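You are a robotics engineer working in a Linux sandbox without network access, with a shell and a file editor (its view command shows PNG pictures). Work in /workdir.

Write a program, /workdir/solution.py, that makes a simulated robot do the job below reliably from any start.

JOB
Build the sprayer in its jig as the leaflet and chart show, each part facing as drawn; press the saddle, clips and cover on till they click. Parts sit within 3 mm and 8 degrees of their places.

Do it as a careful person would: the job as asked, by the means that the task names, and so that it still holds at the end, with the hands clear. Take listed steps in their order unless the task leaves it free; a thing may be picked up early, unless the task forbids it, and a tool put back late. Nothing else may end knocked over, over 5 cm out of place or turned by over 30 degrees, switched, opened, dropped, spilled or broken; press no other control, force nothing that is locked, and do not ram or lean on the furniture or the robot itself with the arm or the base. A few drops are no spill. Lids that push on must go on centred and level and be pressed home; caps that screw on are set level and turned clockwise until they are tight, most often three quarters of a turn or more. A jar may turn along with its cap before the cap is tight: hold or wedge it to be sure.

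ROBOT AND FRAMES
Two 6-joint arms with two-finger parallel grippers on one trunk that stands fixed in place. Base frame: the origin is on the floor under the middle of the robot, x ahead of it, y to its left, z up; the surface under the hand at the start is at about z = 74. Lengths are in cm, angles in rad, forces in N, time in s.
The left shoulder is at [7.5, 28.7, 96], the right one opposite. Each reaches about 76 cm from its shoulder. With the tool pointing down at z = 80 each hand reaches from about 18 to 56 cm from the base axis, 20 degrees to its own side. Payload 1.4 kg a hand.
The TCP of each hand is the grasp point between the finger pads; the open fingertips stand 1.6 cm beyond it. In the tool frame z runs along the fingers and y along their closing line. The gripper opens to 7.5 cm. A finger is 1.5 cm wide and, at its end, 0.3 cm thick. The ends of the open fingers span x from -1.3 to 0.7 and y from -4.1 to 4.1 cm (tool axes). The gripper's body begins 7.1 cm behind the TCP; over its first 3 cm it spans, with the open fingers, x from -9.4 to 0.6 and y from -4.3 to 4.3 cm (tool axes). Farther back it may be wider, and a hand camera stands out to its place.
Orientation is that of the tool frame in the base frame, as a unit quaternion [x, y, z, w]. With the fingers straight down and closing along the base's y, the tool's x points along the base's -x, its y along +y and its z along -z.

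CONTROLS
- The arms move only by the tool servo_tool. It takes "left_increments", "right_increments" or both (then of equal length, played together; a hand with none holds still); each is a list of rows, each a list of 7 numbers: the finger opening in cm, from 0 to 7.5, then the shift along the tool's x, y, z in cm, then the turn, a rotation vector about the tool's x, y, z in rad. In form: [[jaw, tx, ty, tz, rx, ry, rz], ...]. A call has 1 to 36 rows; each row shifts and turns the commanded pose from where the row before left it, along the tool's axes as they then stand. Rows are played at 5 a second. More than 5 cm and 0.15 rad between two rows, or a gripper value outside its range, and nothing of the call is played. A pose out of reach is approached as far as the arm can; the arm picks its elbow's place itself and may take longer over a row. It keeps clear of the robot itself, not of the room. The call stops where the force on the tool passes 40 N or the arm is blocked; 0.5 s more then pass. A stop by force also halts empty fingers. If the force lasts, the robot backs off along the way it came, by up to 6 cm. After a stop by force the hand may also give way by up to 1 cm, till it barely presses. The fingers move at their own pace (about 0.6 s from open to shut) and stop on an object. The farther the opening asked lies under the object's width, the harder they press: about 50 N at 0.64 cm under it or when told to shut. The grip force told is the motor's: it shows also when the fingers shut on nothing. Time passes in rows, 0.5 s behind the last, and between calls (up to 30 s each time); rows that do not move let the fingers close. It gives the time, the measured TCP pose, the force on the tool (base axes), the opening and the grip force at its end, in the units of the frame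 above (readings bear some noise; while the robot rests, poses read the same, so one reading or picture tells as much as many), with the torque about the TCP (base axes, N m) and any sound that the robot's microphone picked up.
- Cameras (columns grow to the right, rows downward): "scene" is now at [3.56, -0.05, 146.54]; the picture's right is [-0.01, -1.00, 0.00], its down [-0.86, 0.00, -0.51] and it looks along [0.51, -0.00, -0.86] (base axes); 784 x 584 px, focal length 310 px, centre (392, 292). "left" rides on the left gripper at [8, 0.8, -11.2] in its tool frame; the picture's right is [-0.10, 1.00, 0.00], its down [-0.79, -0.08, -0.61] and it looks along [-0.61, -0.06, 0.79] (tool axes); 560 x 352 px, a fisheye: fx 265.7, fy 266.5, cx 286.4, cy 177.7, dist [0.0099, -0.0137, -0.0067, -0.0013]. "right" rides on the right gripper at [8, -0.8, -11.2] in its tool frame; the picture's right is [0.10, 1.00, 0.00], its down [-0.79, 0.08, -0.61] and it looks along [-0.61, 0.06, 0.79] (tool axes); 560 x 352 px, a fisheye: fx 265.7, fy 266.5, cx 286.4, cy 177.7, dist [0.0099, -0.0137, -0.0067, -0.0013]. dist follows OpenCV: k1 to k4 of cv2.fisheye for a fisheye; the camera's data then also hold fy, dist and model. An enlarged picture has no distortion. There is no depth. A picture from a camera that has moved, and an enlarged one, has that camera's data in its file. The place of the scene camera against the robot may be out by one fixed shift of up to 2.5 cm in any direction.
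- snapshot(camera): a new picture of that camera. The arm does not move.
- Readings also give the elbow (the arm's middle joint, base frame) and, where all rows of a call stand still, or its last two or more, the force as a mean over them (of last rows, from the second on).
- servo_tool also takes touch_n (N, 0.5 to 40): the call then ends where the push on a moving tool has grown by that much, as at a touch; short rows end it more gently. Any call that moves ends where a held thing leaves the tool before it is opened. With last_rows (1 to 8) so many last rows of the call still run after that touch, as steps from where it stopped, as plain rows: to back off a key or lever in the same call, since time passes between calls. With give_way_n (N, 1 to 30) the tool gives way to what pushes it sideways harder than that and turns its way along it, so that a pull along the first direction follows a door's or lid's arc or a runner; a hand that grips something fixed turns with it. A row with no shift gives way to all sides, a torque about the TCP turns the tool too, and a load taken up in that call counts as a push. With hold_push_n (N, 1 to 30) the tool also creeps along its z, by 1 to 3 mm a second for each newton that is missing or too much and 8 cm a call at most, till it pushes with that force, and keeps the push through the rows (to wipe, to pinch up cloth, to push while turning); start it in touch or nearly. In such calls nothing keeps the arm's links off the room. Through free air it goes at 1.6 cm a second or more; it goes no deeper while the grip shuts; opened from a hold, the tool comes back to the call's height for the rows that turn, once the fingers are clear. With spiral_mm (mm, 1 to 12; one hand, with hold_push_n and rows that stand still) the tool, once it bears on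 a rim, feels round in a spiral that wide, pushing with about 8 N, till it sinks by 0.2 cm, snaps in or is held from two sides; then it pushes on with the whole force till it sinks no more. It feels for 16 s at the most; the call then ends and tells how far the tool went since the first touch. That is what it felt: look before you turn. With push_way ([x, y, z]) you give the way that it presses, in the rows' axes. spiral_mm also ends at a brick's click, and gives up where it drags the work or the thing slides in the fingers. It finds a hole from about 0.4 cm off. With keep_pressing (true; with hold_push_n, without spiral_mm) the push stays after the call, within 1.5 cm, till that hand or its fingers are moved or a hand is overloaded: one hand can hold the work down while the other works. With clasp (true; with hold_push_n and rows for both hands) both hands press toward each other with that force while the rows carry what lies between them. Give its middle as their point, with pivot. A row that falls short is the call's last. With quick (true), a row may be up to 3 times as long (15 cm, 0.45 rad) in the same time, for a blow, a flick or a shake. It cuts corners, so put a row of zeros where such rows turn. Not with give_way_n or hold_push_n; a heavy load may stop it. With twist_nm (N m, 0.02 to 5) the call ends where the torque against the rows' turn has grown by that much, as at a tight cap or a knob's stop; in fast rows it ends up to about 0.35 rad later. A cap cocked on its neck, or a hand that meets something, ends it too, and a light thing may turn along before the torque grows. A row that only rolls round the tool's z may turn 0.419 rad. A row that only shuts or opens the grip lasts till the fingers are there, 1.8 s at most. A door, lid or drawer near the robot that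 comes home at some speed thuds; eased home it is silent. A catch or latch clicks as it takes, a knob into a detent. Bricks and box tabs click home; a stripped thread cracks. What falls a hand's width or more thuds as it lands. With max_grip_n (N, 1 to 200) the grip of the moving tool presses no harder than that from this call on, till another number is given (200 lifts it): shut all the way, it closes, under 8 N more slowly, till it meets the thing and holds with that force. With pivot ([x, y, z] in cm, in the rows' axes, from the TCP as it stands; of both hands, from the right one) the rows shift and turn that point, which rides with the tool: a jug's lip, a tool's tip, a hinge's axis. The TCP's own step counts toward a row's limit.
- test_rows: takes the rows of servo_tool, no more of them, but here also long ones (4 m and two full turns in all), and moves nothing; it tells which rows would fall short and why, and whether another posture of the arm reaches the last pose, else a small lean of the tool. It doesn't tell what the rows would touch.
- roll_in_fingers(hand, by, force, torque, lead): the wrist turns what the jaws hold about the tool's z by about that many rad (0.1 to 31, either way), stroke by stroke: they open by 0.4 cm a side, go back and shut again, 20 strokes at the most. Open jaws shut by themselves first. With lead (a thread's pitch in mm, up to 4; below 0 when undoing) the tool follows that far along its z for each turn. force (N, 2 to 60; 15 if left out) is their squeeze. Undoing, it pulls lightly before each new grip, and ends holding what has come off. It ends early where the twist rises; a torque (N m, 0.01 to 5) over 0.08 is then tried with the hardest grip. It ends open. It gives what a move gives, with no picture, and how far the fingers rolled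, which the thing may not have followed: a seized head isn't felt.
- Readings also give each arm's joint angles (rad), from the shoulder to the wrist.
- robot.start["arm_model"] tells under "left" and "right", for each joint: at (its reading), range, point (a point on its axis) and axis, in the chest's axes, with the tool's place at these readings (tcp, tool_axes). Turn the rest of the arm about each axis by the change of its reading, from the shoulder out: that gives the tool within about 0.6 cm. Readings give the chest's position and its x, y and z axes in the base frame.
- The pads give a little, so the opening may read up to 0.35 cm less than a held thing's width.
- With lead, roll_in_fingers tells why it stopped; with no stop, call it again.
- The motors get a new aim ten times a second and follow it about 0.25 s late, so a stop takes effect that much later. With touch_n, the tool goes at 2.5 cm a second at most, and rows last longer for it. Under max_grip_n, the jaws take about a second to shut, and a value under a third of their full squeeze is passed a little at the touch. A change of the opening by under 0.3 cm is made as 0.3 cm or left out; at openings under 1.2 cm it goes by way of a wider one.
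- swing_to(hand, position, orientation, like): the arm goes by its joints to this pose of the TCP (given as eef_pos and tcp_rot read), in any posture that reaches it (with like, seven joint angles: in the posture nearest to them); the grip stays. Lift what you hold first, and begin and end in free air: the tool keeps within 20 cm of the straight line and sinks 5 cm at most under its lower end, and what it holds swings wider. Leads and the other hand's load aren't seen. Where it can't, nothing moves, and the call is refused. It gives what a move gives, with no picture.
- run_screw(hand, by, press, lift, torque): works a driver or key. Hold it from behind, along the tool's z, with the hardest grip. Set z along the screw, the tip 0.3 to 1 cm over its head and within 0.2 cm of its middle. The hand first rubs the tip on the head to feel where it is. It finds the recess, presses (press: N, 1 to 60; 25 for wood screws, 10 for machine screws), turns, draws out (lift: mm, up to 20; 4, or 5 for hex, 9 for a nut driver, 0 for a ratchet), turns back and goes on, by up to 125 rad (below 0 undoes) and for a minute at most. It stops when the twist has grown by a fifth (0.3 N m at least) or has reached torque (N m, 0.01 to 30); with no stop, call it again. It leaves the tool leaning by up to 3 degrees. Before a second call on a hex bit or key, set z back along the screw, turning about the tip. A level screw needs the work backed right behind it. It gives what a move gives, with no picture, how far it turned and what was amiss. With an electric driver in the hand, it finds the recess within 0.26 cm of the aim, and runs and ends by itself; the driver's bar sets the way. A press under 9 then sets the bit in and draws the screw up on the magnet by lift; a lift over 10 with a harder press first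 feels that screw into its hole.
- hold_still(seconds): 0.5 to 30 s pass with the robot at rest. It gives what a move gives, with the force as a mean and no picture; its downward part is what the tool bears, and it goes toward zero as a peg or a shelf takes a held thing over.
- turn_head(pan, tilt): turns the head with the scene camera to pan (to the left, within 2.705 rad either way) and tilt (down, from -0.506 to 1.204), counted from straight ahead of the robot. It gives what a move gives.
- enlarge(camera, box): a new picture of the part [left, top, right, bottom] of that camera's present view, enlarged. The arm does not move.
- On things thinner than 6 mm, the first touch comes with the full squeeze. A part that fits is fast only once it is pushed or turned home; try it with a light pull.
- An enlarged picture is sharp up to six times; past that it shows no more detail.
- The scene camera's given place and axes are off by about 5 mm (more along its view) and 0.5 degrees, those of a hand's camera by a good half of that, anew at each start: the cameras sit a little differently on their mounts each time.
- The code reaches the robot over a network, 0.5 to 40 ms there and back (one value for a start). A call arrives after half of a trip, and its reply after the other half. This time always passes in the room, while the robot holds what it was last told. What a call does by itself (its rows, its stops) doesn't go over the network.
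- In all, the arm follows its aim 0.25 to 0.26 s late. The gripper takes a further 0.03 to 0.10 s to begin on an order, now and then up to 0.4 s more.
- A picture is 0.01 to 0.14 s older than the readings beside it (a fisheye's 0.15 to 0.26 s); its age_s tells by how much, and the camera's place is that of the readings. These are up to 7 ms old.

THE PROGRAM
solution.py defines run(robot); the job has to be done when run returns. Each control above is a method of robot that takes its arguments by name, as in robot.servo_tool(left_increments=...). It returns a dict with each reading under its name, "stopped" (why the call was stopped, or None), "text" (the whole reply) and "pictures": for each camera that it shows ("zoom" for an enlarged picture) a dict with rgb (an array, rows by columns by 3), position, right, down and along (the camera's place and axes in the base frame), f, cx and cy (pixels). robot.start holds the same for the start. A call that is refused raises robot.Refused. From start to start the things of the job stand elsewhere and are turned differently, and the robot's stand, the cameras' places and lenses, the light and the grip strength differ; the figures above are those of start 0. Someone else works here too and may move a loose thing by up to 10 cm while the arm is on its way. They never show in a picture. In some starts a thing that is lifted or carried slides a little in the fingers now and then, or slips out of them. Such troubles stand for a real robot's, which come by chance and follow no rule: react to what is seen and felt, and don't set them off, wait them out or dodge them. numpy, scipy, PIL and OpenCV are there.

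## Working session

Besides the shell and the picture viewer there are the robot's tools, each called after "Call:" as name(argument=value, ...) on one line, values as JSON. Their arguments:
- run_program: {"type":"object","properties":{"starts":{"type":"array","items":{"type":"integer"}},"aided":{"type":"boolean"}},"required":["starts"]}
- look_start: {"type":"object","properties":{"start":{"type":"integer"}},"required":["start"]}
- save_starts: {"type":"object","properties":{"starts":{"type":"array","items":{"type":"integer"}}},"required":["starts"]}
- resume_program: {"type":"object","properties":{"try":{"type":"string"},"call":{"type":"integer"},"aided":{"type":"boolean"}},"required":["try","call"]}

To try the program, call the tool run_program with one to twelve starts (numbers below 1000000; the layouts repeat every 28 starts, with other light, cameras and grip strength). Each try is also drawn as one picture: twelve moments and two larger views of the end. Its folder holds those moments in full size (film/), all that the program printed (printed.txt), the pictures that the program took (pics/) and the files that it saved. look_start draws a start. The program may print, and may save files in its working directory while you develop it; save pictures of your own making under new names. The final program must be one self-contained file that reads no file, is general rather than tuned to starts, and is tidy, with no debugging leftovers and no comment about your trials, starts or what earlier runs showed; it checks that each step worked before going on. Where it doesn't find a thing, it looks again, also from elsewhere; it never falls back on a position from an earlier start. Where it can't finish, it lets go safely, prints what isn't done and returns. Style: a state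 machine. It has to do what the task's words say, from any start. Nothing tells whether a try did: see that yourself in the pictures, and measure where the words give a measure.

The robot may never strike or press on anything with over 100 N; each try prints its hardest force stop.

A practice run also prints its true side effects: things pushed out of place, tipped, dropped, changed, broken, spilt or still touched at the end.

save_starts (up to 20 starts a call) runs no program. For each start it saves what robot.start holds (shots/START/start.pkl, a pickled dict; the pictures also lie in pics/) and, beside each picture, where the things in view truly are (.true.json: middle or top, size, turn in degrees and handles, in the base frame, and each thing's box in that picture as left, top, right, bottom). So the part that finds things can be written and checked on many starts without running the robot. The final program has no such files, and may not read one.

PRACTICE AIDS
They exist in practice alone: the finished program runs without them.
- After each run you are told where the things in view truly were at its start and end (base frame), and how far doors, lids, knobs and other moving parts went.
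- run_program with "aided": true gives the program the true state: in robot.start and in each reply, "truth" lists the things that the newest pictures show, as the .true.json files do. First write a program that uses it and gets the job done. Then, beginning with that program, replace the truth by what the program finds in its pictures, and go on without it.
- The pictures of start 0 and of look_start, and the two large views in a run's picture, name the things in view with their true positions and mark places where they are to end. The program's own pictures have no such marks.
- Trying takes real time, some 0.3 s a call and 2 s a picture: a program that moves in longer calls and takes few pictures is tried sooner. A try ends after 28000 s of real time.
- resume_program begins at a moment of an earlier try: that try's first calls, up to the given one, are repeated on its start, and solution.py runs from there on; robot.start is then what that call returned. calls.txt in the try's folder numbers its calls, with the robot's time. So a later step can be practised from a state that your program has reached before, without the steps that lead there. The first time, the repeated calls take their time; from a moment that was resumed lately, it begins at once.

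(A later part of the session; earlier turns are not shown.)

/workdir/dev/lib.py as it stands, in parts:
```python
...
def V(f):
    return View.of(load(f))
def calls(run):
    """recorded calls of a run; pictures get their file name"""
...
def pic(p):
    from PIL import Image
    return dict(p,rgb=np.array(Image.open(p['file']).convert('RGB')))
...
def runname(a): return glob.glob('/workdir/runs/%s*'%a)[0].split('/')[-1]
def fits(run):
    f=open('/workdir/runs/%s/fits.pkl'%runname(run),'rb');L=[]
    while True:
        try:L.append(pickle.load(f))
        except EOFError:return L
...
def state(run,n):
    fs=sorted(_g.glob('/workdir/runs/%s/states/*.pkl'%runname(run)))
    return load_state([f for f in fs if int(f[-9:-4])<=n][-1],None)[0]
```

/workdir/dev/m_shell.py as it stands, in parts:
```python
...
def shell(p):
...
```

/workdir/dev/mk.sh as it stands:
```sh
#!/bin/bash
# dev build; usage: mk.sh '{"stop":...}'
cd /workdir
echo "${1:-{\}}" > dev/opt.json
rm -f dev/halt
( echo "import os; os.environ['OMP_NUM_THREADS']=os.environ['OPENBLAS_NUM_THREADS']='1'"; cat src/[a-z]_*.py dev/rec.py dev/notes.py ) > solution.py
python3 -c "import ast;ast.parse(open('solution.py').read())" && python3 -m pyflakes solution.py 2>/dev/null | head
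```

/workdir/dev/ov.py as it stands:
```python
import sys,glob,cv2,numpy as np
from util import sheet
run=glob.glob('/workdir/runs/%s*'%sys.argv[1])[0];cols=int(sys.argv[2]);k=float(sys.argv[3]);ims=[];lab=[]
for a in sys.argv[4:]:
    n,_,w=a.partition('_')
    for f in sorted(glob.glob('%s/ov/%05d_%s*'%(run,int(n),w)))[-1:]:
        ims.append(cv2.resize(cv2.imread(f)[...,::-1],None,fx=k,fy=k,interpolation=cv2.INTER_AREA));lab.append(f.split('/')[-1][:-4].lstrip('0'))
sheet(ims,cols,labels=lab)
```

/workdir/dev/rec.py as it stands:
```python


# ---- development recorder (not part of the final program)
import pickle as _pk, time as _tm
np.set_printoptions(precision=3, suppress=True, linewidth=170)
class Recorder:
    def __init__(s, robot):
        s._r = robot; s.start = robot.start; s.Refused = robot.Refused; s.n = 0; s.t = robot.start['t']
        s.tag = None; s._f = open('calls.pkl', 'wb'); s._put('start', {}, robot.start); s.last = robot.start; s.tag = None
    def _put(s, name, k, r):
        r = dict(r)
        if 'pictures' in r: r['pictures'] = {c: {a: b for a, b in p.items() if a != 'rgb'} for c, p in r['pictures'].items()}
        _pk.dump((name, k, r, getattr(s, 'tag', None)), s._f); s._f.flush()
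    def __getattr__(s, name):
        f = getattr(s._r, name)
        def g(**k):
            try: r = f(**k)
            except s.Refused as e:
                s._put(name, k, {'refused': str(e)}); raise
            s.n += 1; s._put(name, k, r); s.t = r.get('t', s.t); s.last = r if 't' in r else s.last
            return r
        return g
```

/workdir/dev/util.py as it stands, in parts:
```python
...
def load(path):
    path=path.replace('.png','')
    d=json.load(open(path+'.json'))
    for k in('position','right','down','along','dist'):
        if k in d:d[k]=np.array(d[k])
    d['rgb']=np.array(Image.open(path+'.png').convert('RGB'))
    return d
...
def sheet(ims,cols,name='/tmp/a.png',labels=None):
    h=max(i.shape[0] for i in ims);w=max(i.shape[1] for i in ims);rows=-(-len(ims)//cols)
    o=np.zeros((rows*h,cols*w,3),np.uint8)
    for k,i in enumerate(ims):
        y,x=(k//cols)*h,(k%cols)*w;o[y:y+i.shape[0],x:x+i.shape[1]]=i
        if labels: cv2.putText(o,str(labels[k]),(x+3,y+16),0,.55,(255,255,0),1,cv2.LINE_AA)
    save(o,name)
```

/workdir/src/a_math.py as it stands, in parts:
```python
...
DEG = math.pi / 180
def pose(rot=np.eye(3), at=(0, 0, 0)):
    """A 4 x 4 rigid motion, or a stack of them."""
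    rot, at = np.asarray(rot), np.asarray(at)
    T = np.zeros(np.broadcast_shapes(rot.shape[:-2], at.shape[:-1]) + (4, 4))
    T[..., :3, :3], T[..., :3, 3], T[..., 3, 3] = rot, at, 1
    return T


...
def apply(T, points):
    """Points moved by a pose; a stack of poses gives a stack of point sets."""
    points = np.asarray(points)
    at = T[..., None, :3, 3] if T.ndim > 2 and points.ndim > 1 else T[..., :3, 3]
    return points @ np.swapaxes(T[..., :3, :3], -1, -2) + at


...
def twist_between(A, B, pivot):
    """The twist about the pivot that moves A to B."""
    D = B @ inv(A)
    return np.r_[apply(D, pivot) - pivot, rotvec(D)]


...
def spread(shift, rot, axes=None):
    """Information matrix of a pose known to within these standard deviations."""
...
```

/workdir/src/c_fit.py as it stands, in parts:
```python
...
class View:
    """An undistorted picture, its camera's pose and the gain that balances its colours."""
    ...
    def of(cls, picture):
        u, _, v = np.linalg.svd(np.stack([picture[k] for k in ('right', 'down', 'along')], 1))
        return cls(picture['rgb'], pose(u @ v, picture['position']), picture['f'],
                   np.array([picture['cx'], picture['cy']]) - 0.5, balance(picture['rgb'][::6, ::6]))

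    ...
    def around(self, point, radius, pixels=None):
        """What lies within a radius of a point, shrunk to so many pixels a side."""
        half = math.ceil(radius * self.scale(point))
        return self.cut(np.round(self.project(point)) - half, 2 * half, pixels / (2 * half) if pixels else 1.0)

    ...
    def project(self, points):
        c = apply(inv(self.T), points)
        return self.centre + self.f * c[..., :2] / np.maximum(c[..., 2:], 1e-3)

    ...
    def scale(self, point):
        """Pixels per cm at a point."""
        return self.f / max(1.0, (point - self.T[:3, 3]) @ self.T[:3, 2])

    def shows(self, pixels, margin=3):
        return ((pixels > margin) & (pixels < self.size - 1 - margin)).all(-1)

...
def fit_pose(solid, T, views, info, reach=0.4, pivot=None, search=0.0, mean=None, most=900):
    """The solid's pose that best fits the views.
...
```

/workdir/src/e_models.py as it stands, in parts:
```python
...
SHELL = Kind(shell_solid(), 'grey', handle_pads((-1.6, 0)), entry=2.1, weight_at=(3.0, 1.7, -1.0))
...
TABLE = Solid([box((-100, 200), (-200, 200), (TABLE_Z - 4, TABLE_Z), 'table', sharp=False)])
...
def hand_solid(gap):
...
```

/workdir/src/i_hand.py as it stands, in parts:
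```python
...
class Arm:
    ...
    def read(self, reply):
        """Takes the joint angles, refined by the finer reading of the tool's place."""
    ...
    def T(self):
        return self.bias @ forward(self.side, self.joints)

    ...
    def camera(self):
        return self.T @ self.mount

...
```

```bash
cd /workdir/dev; ls ../runs/013_start0/ov ../runs/014_start0/ov ../runs/015_start0/ov | tr '\n' ' '; cat ../runs/015_start0/log.txt | tail -40
```

```text
../runs/013_start0/ov: 00098_base.jpg 00098_held.jpg 00101_base.jpg 00101_held.jpg 00104_base.jpg 00104_held.jpg 00107_base.jpg 00107_held.jpg 00110_base.jpg 00110_held.jpg 00123_base.jpg 00123_held.jpg 00126_base.jpg 00126_held.jpg 00129_base.jpg 00129_held.jpg 00132_base.jpg 00132_held.jpg 00135_base.jpg 00135_held.jpg 00148_base.jpg 00148_held.jpg 00151_base.jpg 00151_held.jpg 00154_base.jpg 00154_held.jpg 00157_base.jpg 00157_held.jpg 00160_base.jpg 00160_held.jpg 00173_base.jpg 00173_held.jpg 00176_base.jpg 00176_held.jpg 00179_base.jpg 00179_held.jpg 00182_base.jpg 00182_held.jpg 00185_base.jpg 00185_held.jpg  ../runs/014_start0/ov: 00042_survey.jpg 00044_sight.jpg 00046_sight.jpg 00050_held.jpg 00052_base.jpg 00052_held.jpg 00058_base.jpg 00058_held.jpg 00063_base.jpg 00063_held.jpg 00070_base.jpg 00070_held.jpg 00075_base.jpg 00075_placed.jpg 00077_sight.jpg 00079_sight.jpg 00088_held.jpg 00090_base.jpg 00090_held.jpg 00096_base.jpg 00096_held.jpg 00103_base.jpg 00103_held.jpg 00108_base.jpg 00108_placed.jpg 00110_sight.jpg 00112_sight.jpg 00121_held.jpg 00123_base.jpg 00123_held.jpg 00125_base.jpg 00125_held.jpg 00134_base.jpg 00134_held.jpg 00139_base.jpg 00139_placed.jpg 00141_sight.jpg 00143_sight.jpg 00145_sight.jpg 00147_sight.jpg 00149_sight.jpg 00151_sight.jpg 00156_held.jpg 00158_base.jpg 00158_held.jpg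 00160_base.jpg 00160_held.jpg 00166_base.jpg 00166_held.jpg 00173_base.jpg 00173_held.jpg 00178_base.jpg 00178_placed.jpg 00181_sight.jpg 00183_sight.jpg 00187_held.jpg 00189_base.jpg 00189_held.jpg 00193_base.jpg 00193_held.jpg 00195_base.jpg 00195_held.jpg 00200_base.jpg 00200_placed.jpg 00202_sight.jpg 00212_survey.jpg 00214_sight.jpg 00224_survey.jpg 00226_sight.jpg 00236_survey.jpg 00238_sight.jpg 00248_survey.jpg 00250_sight.jpg  ../runs/015_start0/ov: 00202_sight.jpg 00204_sight.jpg 00213_held.jpg 00215_base.jpg 00215_held.jpg 00220_base.jpg 00220_held.jpg 00229_base.jpg 00229_held.jpg 00234_base.jpg 00234_placed.jpg 00244_survey.jpg 00246_sight.jpg 00248_sight.jpg 00258_survey.jpg 00260_sight.jpg 00262_sight.jpg 00272_survey.jpg 00274_sight.jpg 00276_sight.jpg 00286_survey.jpg 00288_sight.jpg 00290_sight.jpg     246 sight 0.37 [-0.01 0.11 0.48] [-0.10 -0.10 0.60] 
    reach [-0.05 -0.08 -0.17]
    248 sight 0.34 [0.07 1.30 -0.23] [123.20 -8.80 -123.20] 
248 t=399 real=344 plan lamp board
    NO PLAN
248 t=399 real=344 search lamp board
    survey: jig [50.43 -3.94] boards [1, -1] missing []
258 t=407 real=367 choose lamp board
258 t=407 real=367 plan lamp board
    R w3.4 c8.3 [36.09 28.99 78.27] t53 az89 r0 sl2.2 -> [56.11 -12.76 79.95] t52 az89 r0 sl4.6 SEAT
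258 t=407 real=368 approach lamp board
    260 sight 0.37 [-0.01 0.10 0.45] [-0.10 -0.10 0.80] 
    reach [-0.05 -0.05 -0.18]
    262 sight 0.30 [-0.10 0.46 0.05] [-16.50 0.10 -5.80] 
262 t=428 real=379 plan lamp board
    NO PLAN
262 t=428 real=380 search lamp board
    survey: jig [50.43 -3.94] boards [1, -1] missing []
272 t=436 real=403 choose lamp board
272 t=436 real=403 plan lamp board
    R w3.4 c8.3 [36.09 28.99 78.27] t53 az89 r0 sl2.2 -> [56.11 -12.76 79.95] t52 az89 r0 sl4.6 SEAT
272 t=436 real=403 approach lamp board
    274 sight 0.38 [-0.07 0.17 0.49] [-0.10 -0.00 0.70] 
    reach [-0.13 -0.04 -0.28]
    276 sight 0.48 [0.12 1.04 -0.19] [-125.70 5.70 125.30] 
276 t=457 real=416 plan lamp board
    NO PLAN
276 t=457 real=416 search lamp board
    survey: jig [50.43 -3.94] boards [1, -1] missing []
286 t=465 real=439 choose lamp board
286 t=465 real=439 plan lamp board
    R w3.4 c8.3 [36.09 28.99 78.27] t53 az89 r0 sl2.2 -> [56.11 -12.76 79.95] t52 az89 r0 sl4.6 SEAT
286 t=465 real=439 approach lamp board
    288 sight 0.37 [-0.05 0.13 0.47] [-0.10 0.00 0.80] 
    reach [-0.17 0.03 -0.18]
    290 sight 0.33 [-0.07 0.41 -0.04] [-15.80 -0.00 -5.90] 
290 t=486 real=453 plan lamp board
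    NO PLAN
290 t=486 real=453 search lamp board
290 t=486 real=453 give_up lamp board
```

```bash
cd /workdir/dev; cat > t.py <<'E'
from lib import *
L=calls('014_start0');F=fits('014')
ims=[];lab=[]
job=state('014',200);S=job.bench.shell.T
for f in F:
    n,what,pn,A,B,score,VT,vf,vc=f[:9]
    if what!='base' or n<75: continue
    for m in (n,):
        p=L[m][2]['pictures']['zoom'];v=View.of(pic(p));v.T=VT
        pt=apply(B,(6,-8.9,-0.7));px=v.project(pt)
        if not v.shows(px,40): continue
        w=v.around(pt,2.8,330);w.others=[]
        ims.append(np.clip((w.raw*np.float32(w.gain)/255)**.7*255,0,255).astype(np.uint8));lab.append('%d %.0f'%(m,v.scale(pt)))
print(len(ims))
sheet(ims[:12],4,labels=lab[:12])
E
python3 t.py
```

```text
Traceback (most recent call last):
  File "/workdir/dev/t.py", line 2, in <module>
    L=calls('014_start0');F=fits('014')
                            ~~~~^^^^^^^
  File "/workdir/dev/lib.py", line 85, in fits
    f=open('/workdir/runs/%s/fits.pkl'%runname(run),'rb');L=[]
FileNotFoundError: [Errno 2] No such file or directory: '/workdir/runs/014_start0/fits.pkl'
```

View /tmp/a.png

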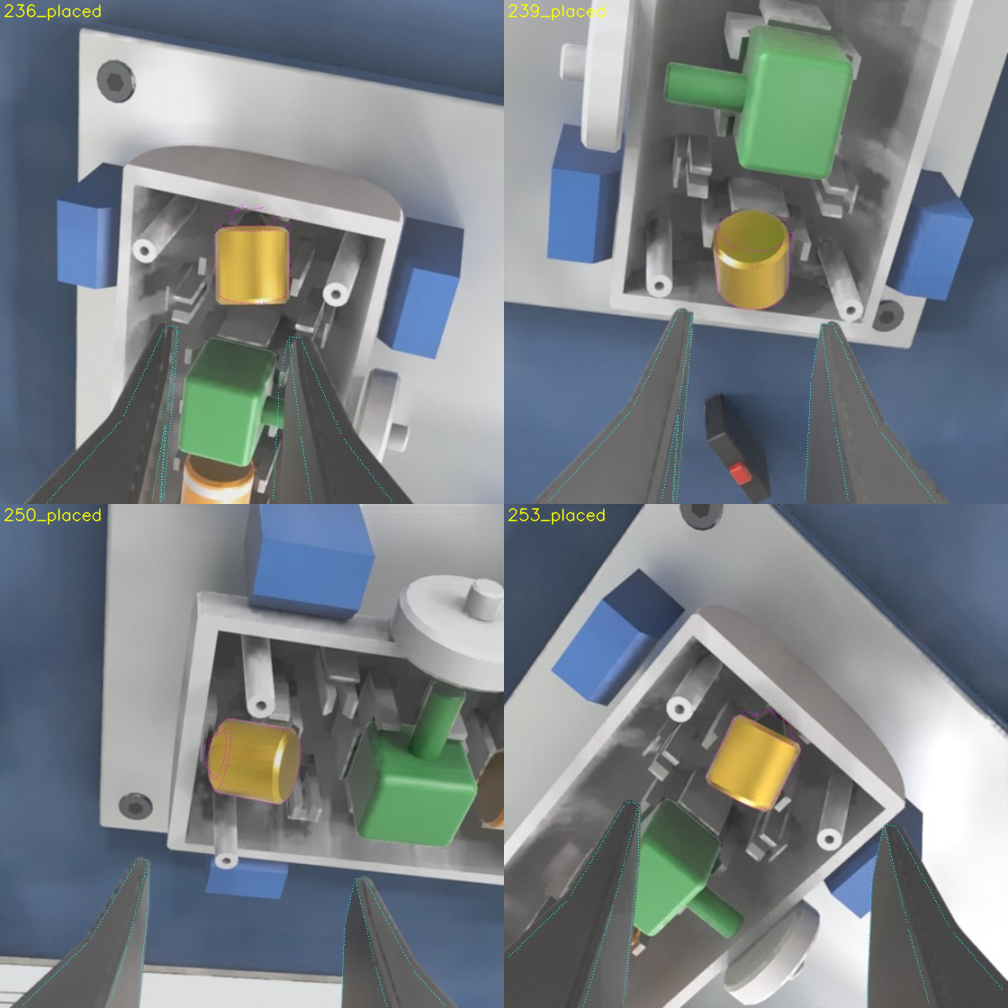

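```bash
cd /workdir/dev; cat > t.py <<'E'
from lib import *
L=calls('014_start0')
ims=[];lab=[]
job=state('014',200);S=job.bench.shell.T
for m,(name,k,r,t) in enumerate(L):
    if name=='servo_tool':
        last=r
    if name!='enlarge' or m<75 or k['camera']=='scene': continue
    arm=job.arms[1 if k['camera']=='left' else -1];arm.bias=pose();arm.links=None;arm.read(last)
    v=View.of(pic(r['pictures']['zoom']));v.T=arm.camera()
    pt=apply(S,(6,-9.2,-0.7));px=v.project(pt)
    if not v.shows(px,50) or (pt-v.T[:3,3])@v.T[:3,2]<3: continue
    w=v.around(pt,2.8,330)
    ims.append(np.clip((w.raw*np.float32(w.gain)/255)**.7*255,0,255).astype(np.uint8));lab.append('%d %.0f'%(m,v.scale(pt)))
print(len(ims))
sheet(ims[-12:],4,labels=lab[-12:])
E
python3 t.py
```

```text
3
```

View /tmp/a.png

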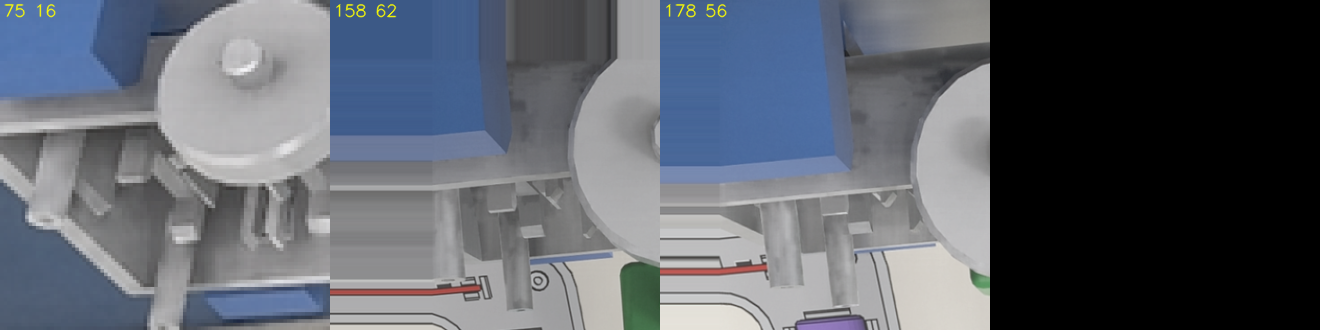

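```bash
cd /workdir/dev; sed -n 1,200p m_shell.py | cut -c1-220 | grep -n "runs\|pkl\|V(" | head; ls /tmp/*.pkl | tr '\n' ' '; cat util.py | head -30
```

```text
/tmp/bench_28.pkl /tmp/bench_29.pkl /tmp/bench_31.pkl /tmp/cal8.pkl /tmp/cover.pkl /tmp/fing.pkl /tmp/jig.pkl /tmp/jig2.pkl /tmp/obs.pkl /tmp/obs2.pkl /tmp/obs3.pkl /tmp/parts.pkl /tmp/truth20.pkl import json,numpy as np,cv2
from PIL import Image
def load(path):
    path=path.replace('.png','')
    d=json.load(open(path+'.json'))
    for k in('position','right','down','along','dist'):
        if k in d:d[k]=np.array(d[k])
    d['rgb']=np.array(Image.open(path+'.png').convert('RGB'))
    return d
def camT(p):
    R=np.stack([p['right'],p['down'],p['along']],1);u,s,v=np.linalg.svd(R)
    T=np.eye(4);T[:3,:3]=u@v;T[:3,3]=p['position'];return T
def proj(p,P):
    T=camT(p);c=(np.asarray(P,float)-T[:3,3])@T[:3,:3]
    return np.stack([p['cx']+p['f']*c[...,0]/c[...,2],p['cy']+p.get('fy',p['f'])*c[...,1]/c[...,2]],-1)
def ortho(p,x0,x1,y0,y1,z,ppc):
    xs=np.arange(x1,x0,-1/ppc);ys=np.arange(y1,y0,-1/ppc)
    P=np.stack([*np.meshgrid(xs,ys,indexing='ij'),np.full((len(xs),len(ys)),z)],-1)
    uv=proj(p,P).astype(np.float32)
    return cv2.remap(p['rgb'],uv[...,0],uv[...,1],cv2.INTER_LINEAR)
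def save(a,n='/tmp/a.png'): Image.fromarray(a).save(n)
import glob
def runpics(run):
    """pictures of a run with the log entry that made each"""
    L=[e for e in json.load(open(f'/workdir/runs/{run}/log.json')) if e['pics']]
    fs=[f for f in sorted(glob.glob(f'/workdir/runs/{run}/pics/*.png')) if '/000_' not in f]
    assert len(L)==len(fs),(len(L),len(fs))
    return list(zip(fs,L))
def sheet(ims,cols,name='/tmp/a.png',labels=None):
    h=max(i.shape[0] for i in ims);w=max(i.shape[1] for i in ims);rows=-(-len(ims)//cols)
```

```bash
cd /workdir/dev; cat > t.py <<'E'
from lib import *
import __main__
for nm in ('obs3','obs2'):
    try:
        O=pickle.load(open('/tmp/%s.pkl'%nm,'rb'))
        print(nm,type(O),len(O),[type(x) for x in O][:4])
    except Exception as e: print(nm,e)
E
python3 t.py; grep -n "obs" m_shell.py | cut -c1-260 | head
```

```text
obs3 <class 'tuple'> 2 [<class 'dict'>, <class 'list'>]
obs2 <class 'tuple'> 2 [<class 'dict'>, <class 'list'>]
```

```bash
cd /workdir/dev; cat > t.py <<'E'
from lib import *
par,O=pickle.load(open('/tmp/obs3.pkl','rb'))
print(len(O),[type(x) for x in O[0]])
ims=[];lab=[]
for o in O:
    f,T=o[0],o[1]
    v=V(f) if isinstance(f,str) else f
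    pt=apply(T,(6,-9.3,-0.7));px=v.project(pt)
    if not v.shows(px,30): continue
    w=v.around(pt,2.6,400)
    ims.append(np.clip((w.raw*np.float32(w.gain)/255)**.8*255,0,255).astype(np.uint8));lab.append('%.0f'%(v.scale(pt)))
print(len(ims))
sheet(ims[:9],3,labels=lab[:9])
E
python3 t.py
```

```text
18 [<class 'lib.View'>, <class 'numpy.ndarray'>, <class 'numpy.ndarray'>, <class 'numpy.ndarray'>]Traceback (most recent call last):
  File "/workdir/dev/t.py", line 10, in <module>
    w=v.around(pt,2.6,400)
  File "/workdir/src/c_fit.py", line 82, in around
    return self.cut(np.round(self.project(point)) - half, 2 * half, pixels / (2 * half) if pixels else 1.0)
           ~~~~~~~~^^^^^^^^^^^^^^^^^^^^^^^^^^^^^^^^^^^^^^^^^^^^^^^^^^^^^^^^^^^^^^^^^^^^^^^^^^^^^^^^^^^^^^^^
  File "/workdir/src/c_fit.py", line 73, in cut
    patch = cv2.getRectSubPix(self.raw, tuple(side.tolist()), tuple((low + (side - 1) / 2).tolist()))
                              ^^^^^^^^
AttributeError: 'View' object has no attribute 'raw'
```

View /tmp/a.png

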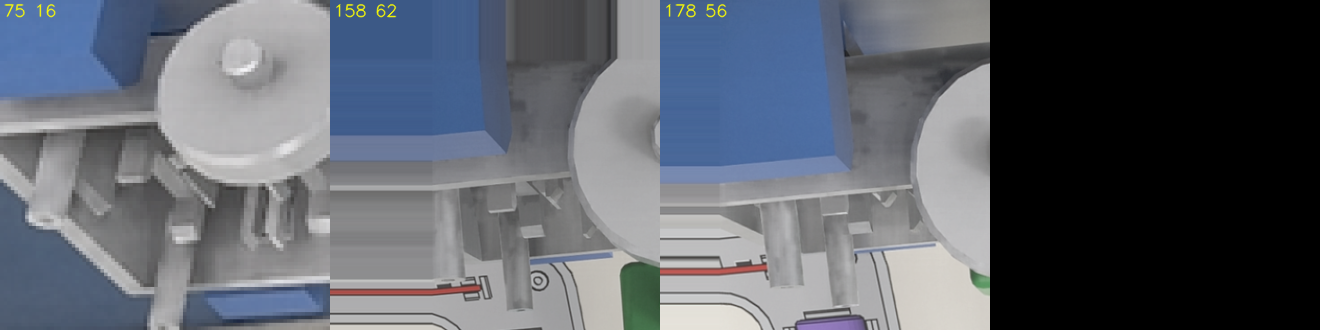

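```bash
cd /workdir/dev; cat > t.py <<'E'
from lib import *
par,O=pickle.load(open('/tmp/obs3.pkl','rb'))
print(O[0][0].__dict__.keys())
ims=[];lab=[]
for o in O:
    v,T=o[0],o[1]
    im=[a for a in v.__dict__.values() if isinstance(a,np.ndarray) and a.ndim==3][0]
    if im.dtype!=np.uint8: im=np.clip(im*255,0,255).astype(np.uint8)
    v=View(im,v.T,v.f,v.centre,1.0)
    pt=apply(T,(6,-9.3,-0.7));px=v.project(pt)
    if not v.shows(px,30): continue
    w=v.around(pt,2.6,400)
    ims.append(np.clip((w.raw*np.float32(w.gain)/255)**.8*255,0,255).astype(np.uint8));lab.append('%.0f'%(v.scale(pt)))
print(len(ims))
sheet(ims[:9],3,labels=lab[:9])
E
python3 t.py && echo ok
```

```text
dict_keys(['T', 'f', 'centre', 'rgb', 'size', 'blurred', 'others'])
4
ok
```

View /tmp/a.png

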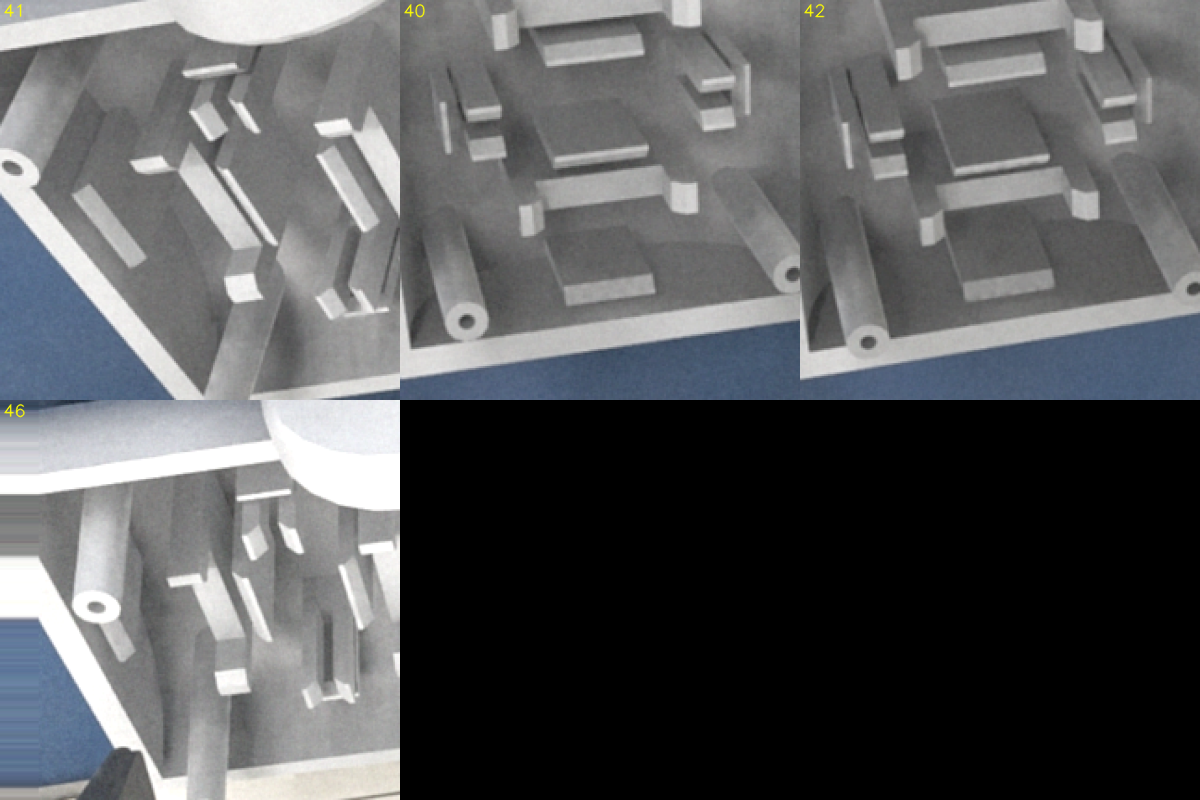

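```bash
cd /workdir; head -32 runs/015_start0/log.txt | cut -c1-160; dev/mk.sh '{"resume":["015_start0",234],"state":"choose","patch":"for p in job.bench.parts: p.clicked=False\np=job.bench.parts[5];p.built=True;p.T=job.bench.seat(p)\nfor a in job.arms.values(): a.clicked=False"}'
```

```text
200 t=327 real=253 choose inline filter
200 t=327 real=253 plan brass jet
    R w1.6 c4.3 [35.04 4.90 76.12] t5 az-3 r5 sl5.6 -> [55.74 -14.00 79.36] t15 az-2 r15 sl4.9 SEAT
200 t=327 real=254 approach brass jet
    202 sight 0.24 [-0.07 0.08 -0.21] [4.10 -0.30 -3.10] 
    reach [-0.003 -0.002 -0.078]
    204 sight 0.26 [0.07 0.03 0.20] [0.20 -0.00 0.20] 
    reach [0.02 0.10 -0.00]
210 t=341 real=268 grasp brass jet
    gap 1.48 1.60 F [-1.90 -1.50 0.70]
    213 held 0.54 [0.11 0.04 0.22] [0.00 -0.10 -0.40] n96
213 t=345 real=272 carry brass jet
214 t=348 real=276 align brass jet
    215 held 0.61 [-0.003 0.001 -0.008] [-0.00 -0.50 0.10] n91
    215 base 0.71 [0.20 0.11 0.03] [0.10 -0.10 0.70] n279
    align [0.29 0.08 -1.08] [-0.42 0.01 0.64]
      left [-0.00 -0.00 0.14] [0.11 -0.00 0.02]
    220 held 0.64 [0.024 0.006 -0.016] [-0.00 0.60 0.60] n93
    220 base 0.71 [-0.004 0.041 0.021] [-0.000 0.000 0.000] n274
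    align [0.00 0.06 0.14] [0.47 -0.01 0.83]
      left [0.03 0.00 0.26] [0.20 -0.01 0.00]
225 t=359 real=290 insert brass jet
    down [0.07 0.04 -0.30] [-0.80 -0.50 1.50]
    push [0.06 0.03 -0.23] [-2.00 -0.70 4.40]
    push [0.09 0.01 -0.16] [-0.90 0.30 7.60]
    229 held 0.65 [0.018 -0.002 -0.033] [0.00 -0.10 0.00] n95
    229 base 0.72 [-0.02 -0.03 -0.18] [-0.00 0.10 0.00] n282
    inserted [0.07 -0.01 -0.37] [-0.06 0.00 0.13]
229 t=364 real=298 release brass jet
    released 1.88 [0.09 -0.03 0.34 -0.00 -0.00 -0.01]
233 t=372 real=304 check brass jet
    234 base 0.66 [-0.08 -0.16 0.22] [0.00 -0.10 -0.40] n530
```

Call:
resume_program(try="015_start0", call=234, aided=true)

```text
start 0: the program ran to its end; ended at 438 s after 48 calls; force stops 0; side effects: fit lamp is still touched; picture: runs/019_start0/film.png
truly, at the start (base frame, cm): lower shell middle [58.9, 27.9, 75.8], turned -93.0 degrees; pump motor middle [39.7, 12.3, 75.3], turned 53.0 degrees; water pump middle [33.3, 13.5, 75.7], turned -171.0 degrees; inline filter middle [36.4, 18.2, 75.7], turned -15.0 degrees; inlet valve middle [34.3, 42.0, 75.6], turned -11.0 degrees; lamp board middle [35.7, 30.0, 76.4], turned -90.0 degrees; brass jet middle [35.4, 5.6, 74.8], turned -95.0 degrees; battery cell middle [34.0, 0.0, 74.9], turned -122.0 degrees; control board middle [38.4, -33.2, 76.1], turned -84.0 degrees; charging board middle [41.6, -39.1, 76.1], turned -84.0 degrees; trigger switch middle [57.8, -20.0, 75.1], turned -51.0 degrees; motor saddle middle [42.4, 43.7, 74.6], turned -127.0 degrees; cell clip middle [35.8, -19.1, 74.6], turned 64.0 degrees; cell clip middle [33.2, -10.8, 74.6], turned 110.0 degrees; vented cover middle [56.7, -34.3, 75.3], turned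 -92.0 degrees; kitting board middle [38.3, 27.5, 75.0], turned -90.0 degrees
truly, at the end (base frame, cm): lower shell middle [53.8, -12.5, 78.1], turned -160.0 degrees; pump motor middle [61.6, -16.1, 79.7], turned -160.0 degrees; water pump middle [57.4, -17.6, 79.0], turned -160.0 degrees; inline filter middle [53.6, -19.0, 78.1], turned -160.0 degrees; inlet valve middle [49.9, -19.5, 77.7], turned -160.0 degrees; lamp board middle [56.1, -11.1, 80.6], turned 87.0 degrees; brass jet middle [46.9, -21.5, 76.7], turned -132.0 degrees; battery cell middle [34.0, 0.0, 74.9], turned -122.0 degrees; control board middle [38.4, -33.2, 76.1], turned -84.0 degrees; charging board middle [41.6, -39.1, 76.1], turned -84.0 degrees; motor saddle middle [42.4, 43.7, 74.6], turned -127.0 degrees; cell clip middle [35.8, -19.1, 74.6], turned 64.0 degrees; cell clip middle [33.2, -10.8, 74.6], turned 110.0 degrees; vented cover middle [56.7, -34.7, 75.3], turned -90.0 degrees; placement chart middle [79.4, -24.6, 87.3], turned -89.0 degrees; kitting board middle [38.8, -37.8, 75.0], turned -84.0 degrees
Not done: lamp board, trigger switch, battery cell, charging board, control board, far cell clip, near cell clip, motor saddle, vented cover
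calls 282 sim 438.2 real 66
```

```bash
cd /workdir; cat runs/019_start0/log.txt | cut -c1-260
```

```text
234 t=371 real=1 choose brass jet
234 t=371 real=1 plan lamp board
    L w0.2 c7.8 [34.33 29.75 78.52] t0 az130 r0 sl20.2 -> [42.41 2.70 80.43] t0 az-95 r0 sl4.7 slot
234 t=371 real=2 approach lamp board
    237 sight 0.21 [-0.37 -0.28 -0.09] [-0.20 0.10 -0.20]  s0.1%
    reach [0.01 -0.02 0.17]
    239 sight 0.26 [0.019 -0.068 0.005] [-0.00 0.00 0.20]  s-0.0%
    reach [-0.18 0.06 0.07]
245 t=388 real=14 grasp lamp board
    gap 0.06 0.16 F [0.40 -0.40 1.20]
    248 held 0.78 [-0.018 -0.060 -0.021] [0.50 -0.50 0.50] n24 s-0.0%
248 t=392 real=18 carry lamp board
249 t=396 real=22 align lamp board
    250 held 0.90 [0.010 0.005 -0.011] [-0.60 0.50 -0.80] n23 s-0.1%
    251 base 0.78 [-0.020 0.021 0.025] [-0.10 -0.30 -0.40] n1203 s0.1%
    align [-0.03 0.02 -0.88] [-0.42 0.17 -1.37]
      left [-0.14 0.06 0.05] [-0.04 0.38 -0.18]
    257 held 0.88 [-0.002 0.009 0.002] [0.20 0.00 -0.20] n24 s-0.1%
    257 base 0.77 [0.024 -0.034 0.038] [-0.00 0.20 0.10] n603 s-0.0%
    align [-0.13 0.02 0.09] [-0.13 0.35 -0.28]
      left [-0.09 0.07 0.12] [-0.02 0.21 0.08]
262 t=407 real=34 insert lamp board
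    down [-0.09 0.05 -0.03] [-0.40 -0.20 2.70]
    push [-0.10 0.05 -0.01] [0.10 1.40 4.10]
    265 held 0.46 [0.002 -0.009 0.018] [0.70 0.20 0.40] n10 s-0.0%
    265 base 0.74 [0.080 0.069 -0.060] [0.00 0.10 -0.10] n549 s0.0%
    inserted [-0.01 0.12 -0.05] [-0.42 -0.45 0.46]
265 t=411 real=39 release lamp board
    released 0.53 [-0.00 0.00 -0.32 0.00 0.00 -0.00]
269 t=417 real=43 relocate lamp board
    270 sight 0.37 [-0.028 0.052 0.001] [-0.00 0.80 -0.70]  s-0.0%
270 t=417 real=44 choose lamp board
270 t=417 real=44 plan lamp board
    R w0.2 c3.1 [42.32 -0.94 80.90] t23 az90 r1 sl9.1 -> [54.32 -12.00 80.64] t22 az-2 r0 sl6.0 seat
270 t=417 real=44 approach lamp board
    273 sight 0.45 [0.02 0.16 -0.02] [-0.00 -0.00 0.90]  s0.1%
    reach [0.005 0.088 0.034]
    275 sight 0.36 [-0.050 0.014 -0.020] [-0.00 0.70 1.00]  s0.3%
    reach [-0.014 -0.009 -0.003]
276 t=430 real=53 grasp lamp board
    gap 0.07 0.16 F [-2.30 -2.40 1.00]
    279 held 0.40 [-0.27 0.11 -0.06] [-2.20 -4.20 -1.80] n82 s0.1%
279 t=434 real=58 carry lamp board
280 t=438 real=63 align lamp board
    281 held 0.58 [0.09 -0.10 -0.01] [2.80 1.40 1.60] n67 s-0.0%
    282 base 0.09 [0.17 -0.21 0.27] [-0.10 -0.30 0.20] n1167 s-0.0%
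282 t=438 real=66 give_up lamp board
```

View /workdir/runs/019_start0/film.png

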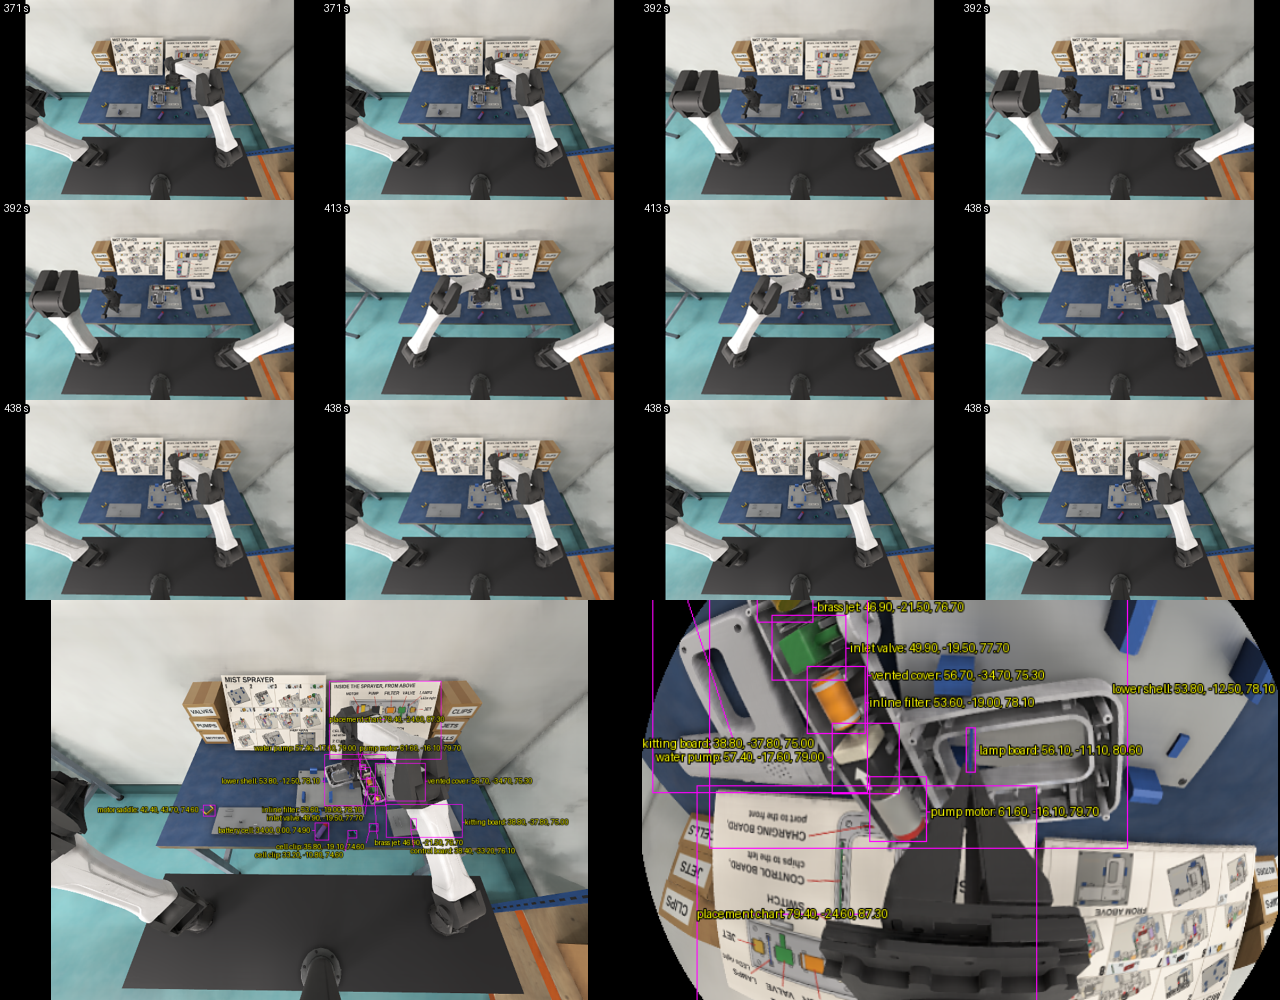

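```bash
cd /workdir/dev; cat > tr.py <<'E'
import sys
from lib import *
run=runname(sys.argv[1]);L=calls(run)
off=int(open('/workdir/runs/%s/log.txt'%run).read().split()[0]);a,b=int(sys.argv[2]),int(sys.argv[3])
last={}
for n,(name,k,r,tag) in enumerate(L):
    n+=off
    if not a<=n<=b: continue
    s=''
    for x in r.get('truth') or []:
        if any(w in x['name'] for w in sys.argv[4:]):
            d='%s %s y%.0f t%d'%(x['name'].split()[-2][:5],x['centre'],x['yaw'],x['tilt'])
            s+=' | '+d
    h=[h for h in('left','right') if h+'_increments' in k]
    if h: s=' %s rows%d p%s F%s gap%.2f'%(h[0][0],len(k[h[0]+'_increments']),r[h[0]+'_eef_pos'],r[h[0]+'_contact_force'],r[h[0]+'_finger_gap'])+s
    if h or '-a' in sys.argv: print(n,name[:5],s)
E
python3 tr.py 019 264 282 shell lamp; python3 ov.py 019 3 0.8 239_sight 257_held 265_held 270_sight 275_sight 279_held
```

```text
264 servo  l rows3 p[42.91, 3.2, 80.23] F[0.1, 1.4, 4.1] gap0.06 | lower [50.8, -3.0, 77.3] y-90 t0 | lamp [42.8, 1.6, 78.3] y179 t1
266 servo  l rows1 p[42.85, 3.21, 80.29] F[-0.2, -0.9, 0.1] gap0.06 | lower [50.8, -3.0, 77.3] y-90 t0 | lamp [42.8, 1.6, 78.3] y179 t1
267 servo  l rows3 p[42.89, 3.18, 79.9] F[-1.6, 0.7, 0.6] gap0.53 | lower [50.8, -3.0, 77.3] y-90 t0 | lamp [42.8, 1.6, 78.3] y179 t0
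268 servo  l rows7 p[43.05, 3.04, 82.05] F[-0.4, -0.9, -0.4] gap0.53 | lower [50.8, -3.0, 77.3] y-90 t0 | lamp [42.8, 1.6, 78.3] y179 t0
269 servo  l rows6 p[42.98, 3.08, 84.46] F[-0.4, -0.5, -0.2] gap0.53 | lower [50.8, -3.0, 77.3] y-90 t0 | lamp [42.8, 1.6, 78.3] y179 t0
271 servo  l rows20 p[23.55, 58.36, 99.56] F[0.5, 0.2, -0.7] gap0.53 | lower [50.8, -3.0, 77.3] y-90 t0 | lamp [42.8, 1.6, 78.3] y179 t0
272 servo  r rows20 p[42.67, -1.09, 86.13] F[0.7, -0.6, 0.7] gap0.97 | lower [50.8, -3.0, 77.3] y-90 t0 | lamp [42.8, 1.6, 78.3] y179 t0
274 servo  r rows6 p[42.75, 0.02, 82.91] F[0.2, -0.1, 1.2] gap0.97 | lower [50.8, -3.0, 77.3] y-90 t0 | lamp [42.8, 1.6, 78.3] y179 t0
276 servo  r rows6 p[42.73, 0.96, 80.99] F[-2.4, -0.5, 0.4] gap0.97 | lower [50.8, -3.0, 77.3] y-90 t0 | lamp [42.8, 1.6, 78.3] y179 t0
277 servo  r rows3 p[42.82, 1.03, 81.05] F[-2.3, -2.4, 1.0] gap0.07 | lower [50.8, -3.1, 77.4] y-91 t0 | lamp [42.7, 1.7, 78.4] y-175 t2
278 servo  r rows6 p[42.95, 1.01, 82.93] F[-2.5, -2.3, -1.8] gap0.07 | lower [50.8, -3.1, 78.2] y-91 t7 | lamp [42.7, 1.8, 80.2] y-174 t3
280 servo  r rows20 p[54.86, -10.58, 83.38] F[-3.9, -2.0, 0.6] gap0.04 | lower [53.8, -12.5, 78.1] y-160 t11 | lamp [56.1, -11.1, 80.6] y87 t3
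```

View /tmp/a.png

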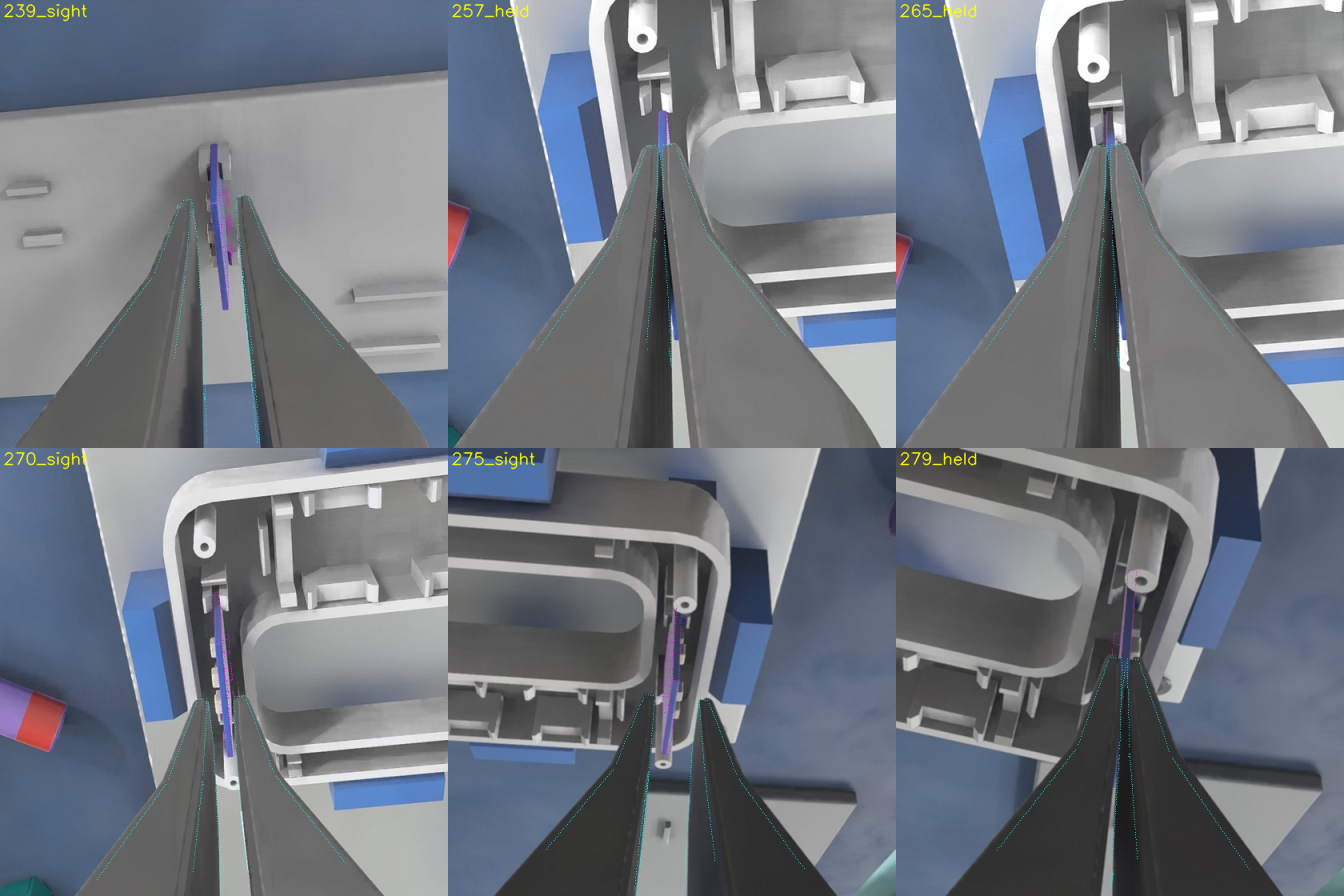

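```bash
cd /workdir/dev; cat >> lib.py <<'E'
def offs(run): return int(open('/workdir/runs/%s/log.txt'%runname(run)).read().split()[0])
_C={}
def view_of(run,n,what=None):
    """the view of a logged fit, and its record"""
    run=runname(run)
    if run not in _C:_C[run]=calls(run),fits(run)
    L,F=_C[run];f=[f for f in F if f[0]==n and what in(None,f[1])][0]
    v=View.of(pic(L[n-offs(run)][2]['pictures']['zoom']));v.T=f[6];v.others=[(TABLE,pose()),(hand_solid(max(f[10],0)),f[9])]
    return v,f
E
cat > t.py <<'E'
from lib import *
job=state('019',276);S=job.bench.shell.T
print(S)
for n in (270,273,275,279):
    v,f=view_of('019',n)
    fit=fit_pose(SHELL.solid,S,[v],spread(.5,.03),.3,f[9][:3,3],.8)
    d=twist_between(S,fit.T,f[9][:3,3]);print(n,round(fit.score,2),d[:3],d[3:]/DEG,'closing',f[9][:3,1],'part',f[4][:3,1],f[4][:3,3],f[13])
J=pickle.load(open('/tmp/truth20.pkl','rb'))
for n in range(20):
    tr=J[n][1];print(n,[(x['name'][:5],x['yaw']) for x in tr if 'board' in x['name']])
E
python3 t.py
```

```text
[[ 1.     0.026  0.    50.336]
 [-0.026  1.     0.002 -3.959]
 [-0.    -0.002  1.    78.02 ]
 [ 0.     0.     0.     1.   ]]
270 0.15 [-0.245  0.239 -0.169] [1.155 0.716 0.333] closing [ 0.999 -0.04   0.008] part [-0.999  0.047  0.021] [42.356  0.885 78.362] [ 0.721  0.934  0.997  1.202  1.571 -0.896]
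273 0.08 [-0.291 -0.09   0.106] [-0.517  0.249  0.245] closing [-0.999  0.049  0.023] part [-0.999  0.032  0.021] [42.372  1.05  78.339] [ 0.598  0.661  1.415  0.837  1.246 -0.881]
275 0.41 [ 0.182 -0.116  0.043] [2.228 0.613 0.963] closing [-0.999  0.039  0.023] part [-0.999  0.014  0.033] [42.322  1.063 78.319] [ 0.616  0.727  1.436  0.745  1.245 -0.874]
279 0.12 [-0.057 -0.533 -0.588] [ 0.602 -1.034  0.674] closing [-0.999 -0.042  0.014] part [-0.995 -0.088  0.038] [42.359  1.346 80.415] [ 0.631  0.763  1.371  0.791  1.237 -0.942]
0 [('lamp ', -90.0), ('contr', -84.0), ('charg', -84.0), ('kitti', -90.0)]
1 [('lamp ', -90.0), ('contr', -88.0), ('charg', -88.0), ('kitti', -88.0)]
2 [('lamp ', -87.0), ('contr', -90.0), ('charg', -90.0), ('kitti', -90.0)]
3 [('lamp ', -86.0), ('contr', -90.0), ('charg', -90.0), ('kitti', -90.0)]
4 [('lamp ', -90.0), ('contr', -83.0), ('charg', -83.0), ('kitti', -90.0)]
5 [('lamp ', -90.0), ('contr', -90.0), ('charg', -90.0), ('kitti', -90.0)]
6 [('lamp ', -91.0), ('contr', -90.0), ('charg', -90.0), ('kitti', -90.0)]
7 [('lamp ', -89.0), ('contr', -86.0), ('charg', -86.0), ('kitti', -89.0)]
8 [('lamp ', -91.0), ('contr', -89.0), ('charg', -89.0), ('kitti', -89.0)]
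9 [('lamp ', -91.0), ('contr', -91.0), ('charg', -91.0), ('kitti', -91.0)]
10 [('lamp ', -88.0), ('contr', -92.0), ('charg', -92.0), ('kitti', -88.0)]
11 [('lamp ', -90.0), ('contr', -93.0), ('charg', -93.0), ('kitti', -90.0)]
12 [('lamp ', -92.0), ('contr', -93.0), ('charg', -93.0), ('kitti', -93.0)]
13 [('lamp ', -89.0), ('contr', -81.0), ('charg', -81.0), ('kitti', -89.0)]
14 [('lamp ', -90.0), ('contr', -90.0), ('charg', -90.0), ('kitti', -90.0)]
15 [('lamp ', -88.0), ('contr', -90.0), ('charg', -90.0), ('kitti', -88.0)]
16 [('lamp ', -90.0), ('contr', -90.0), ('charg', -90.0), ('kitti', -90.0)]
17 [('lamp ', -99.0), ('contr', -90.0), ('charg', -90.0), ('kitti', -90.0)]
18 [('lamp ', -90.0), ('contr', -90.0), ('charg', -90.0), ('kitti', -90.0)]
19 [('lamp ', -91.0), ('contr', -82.0), ('charg', -82.0), ('kitti', -82.0)]
```

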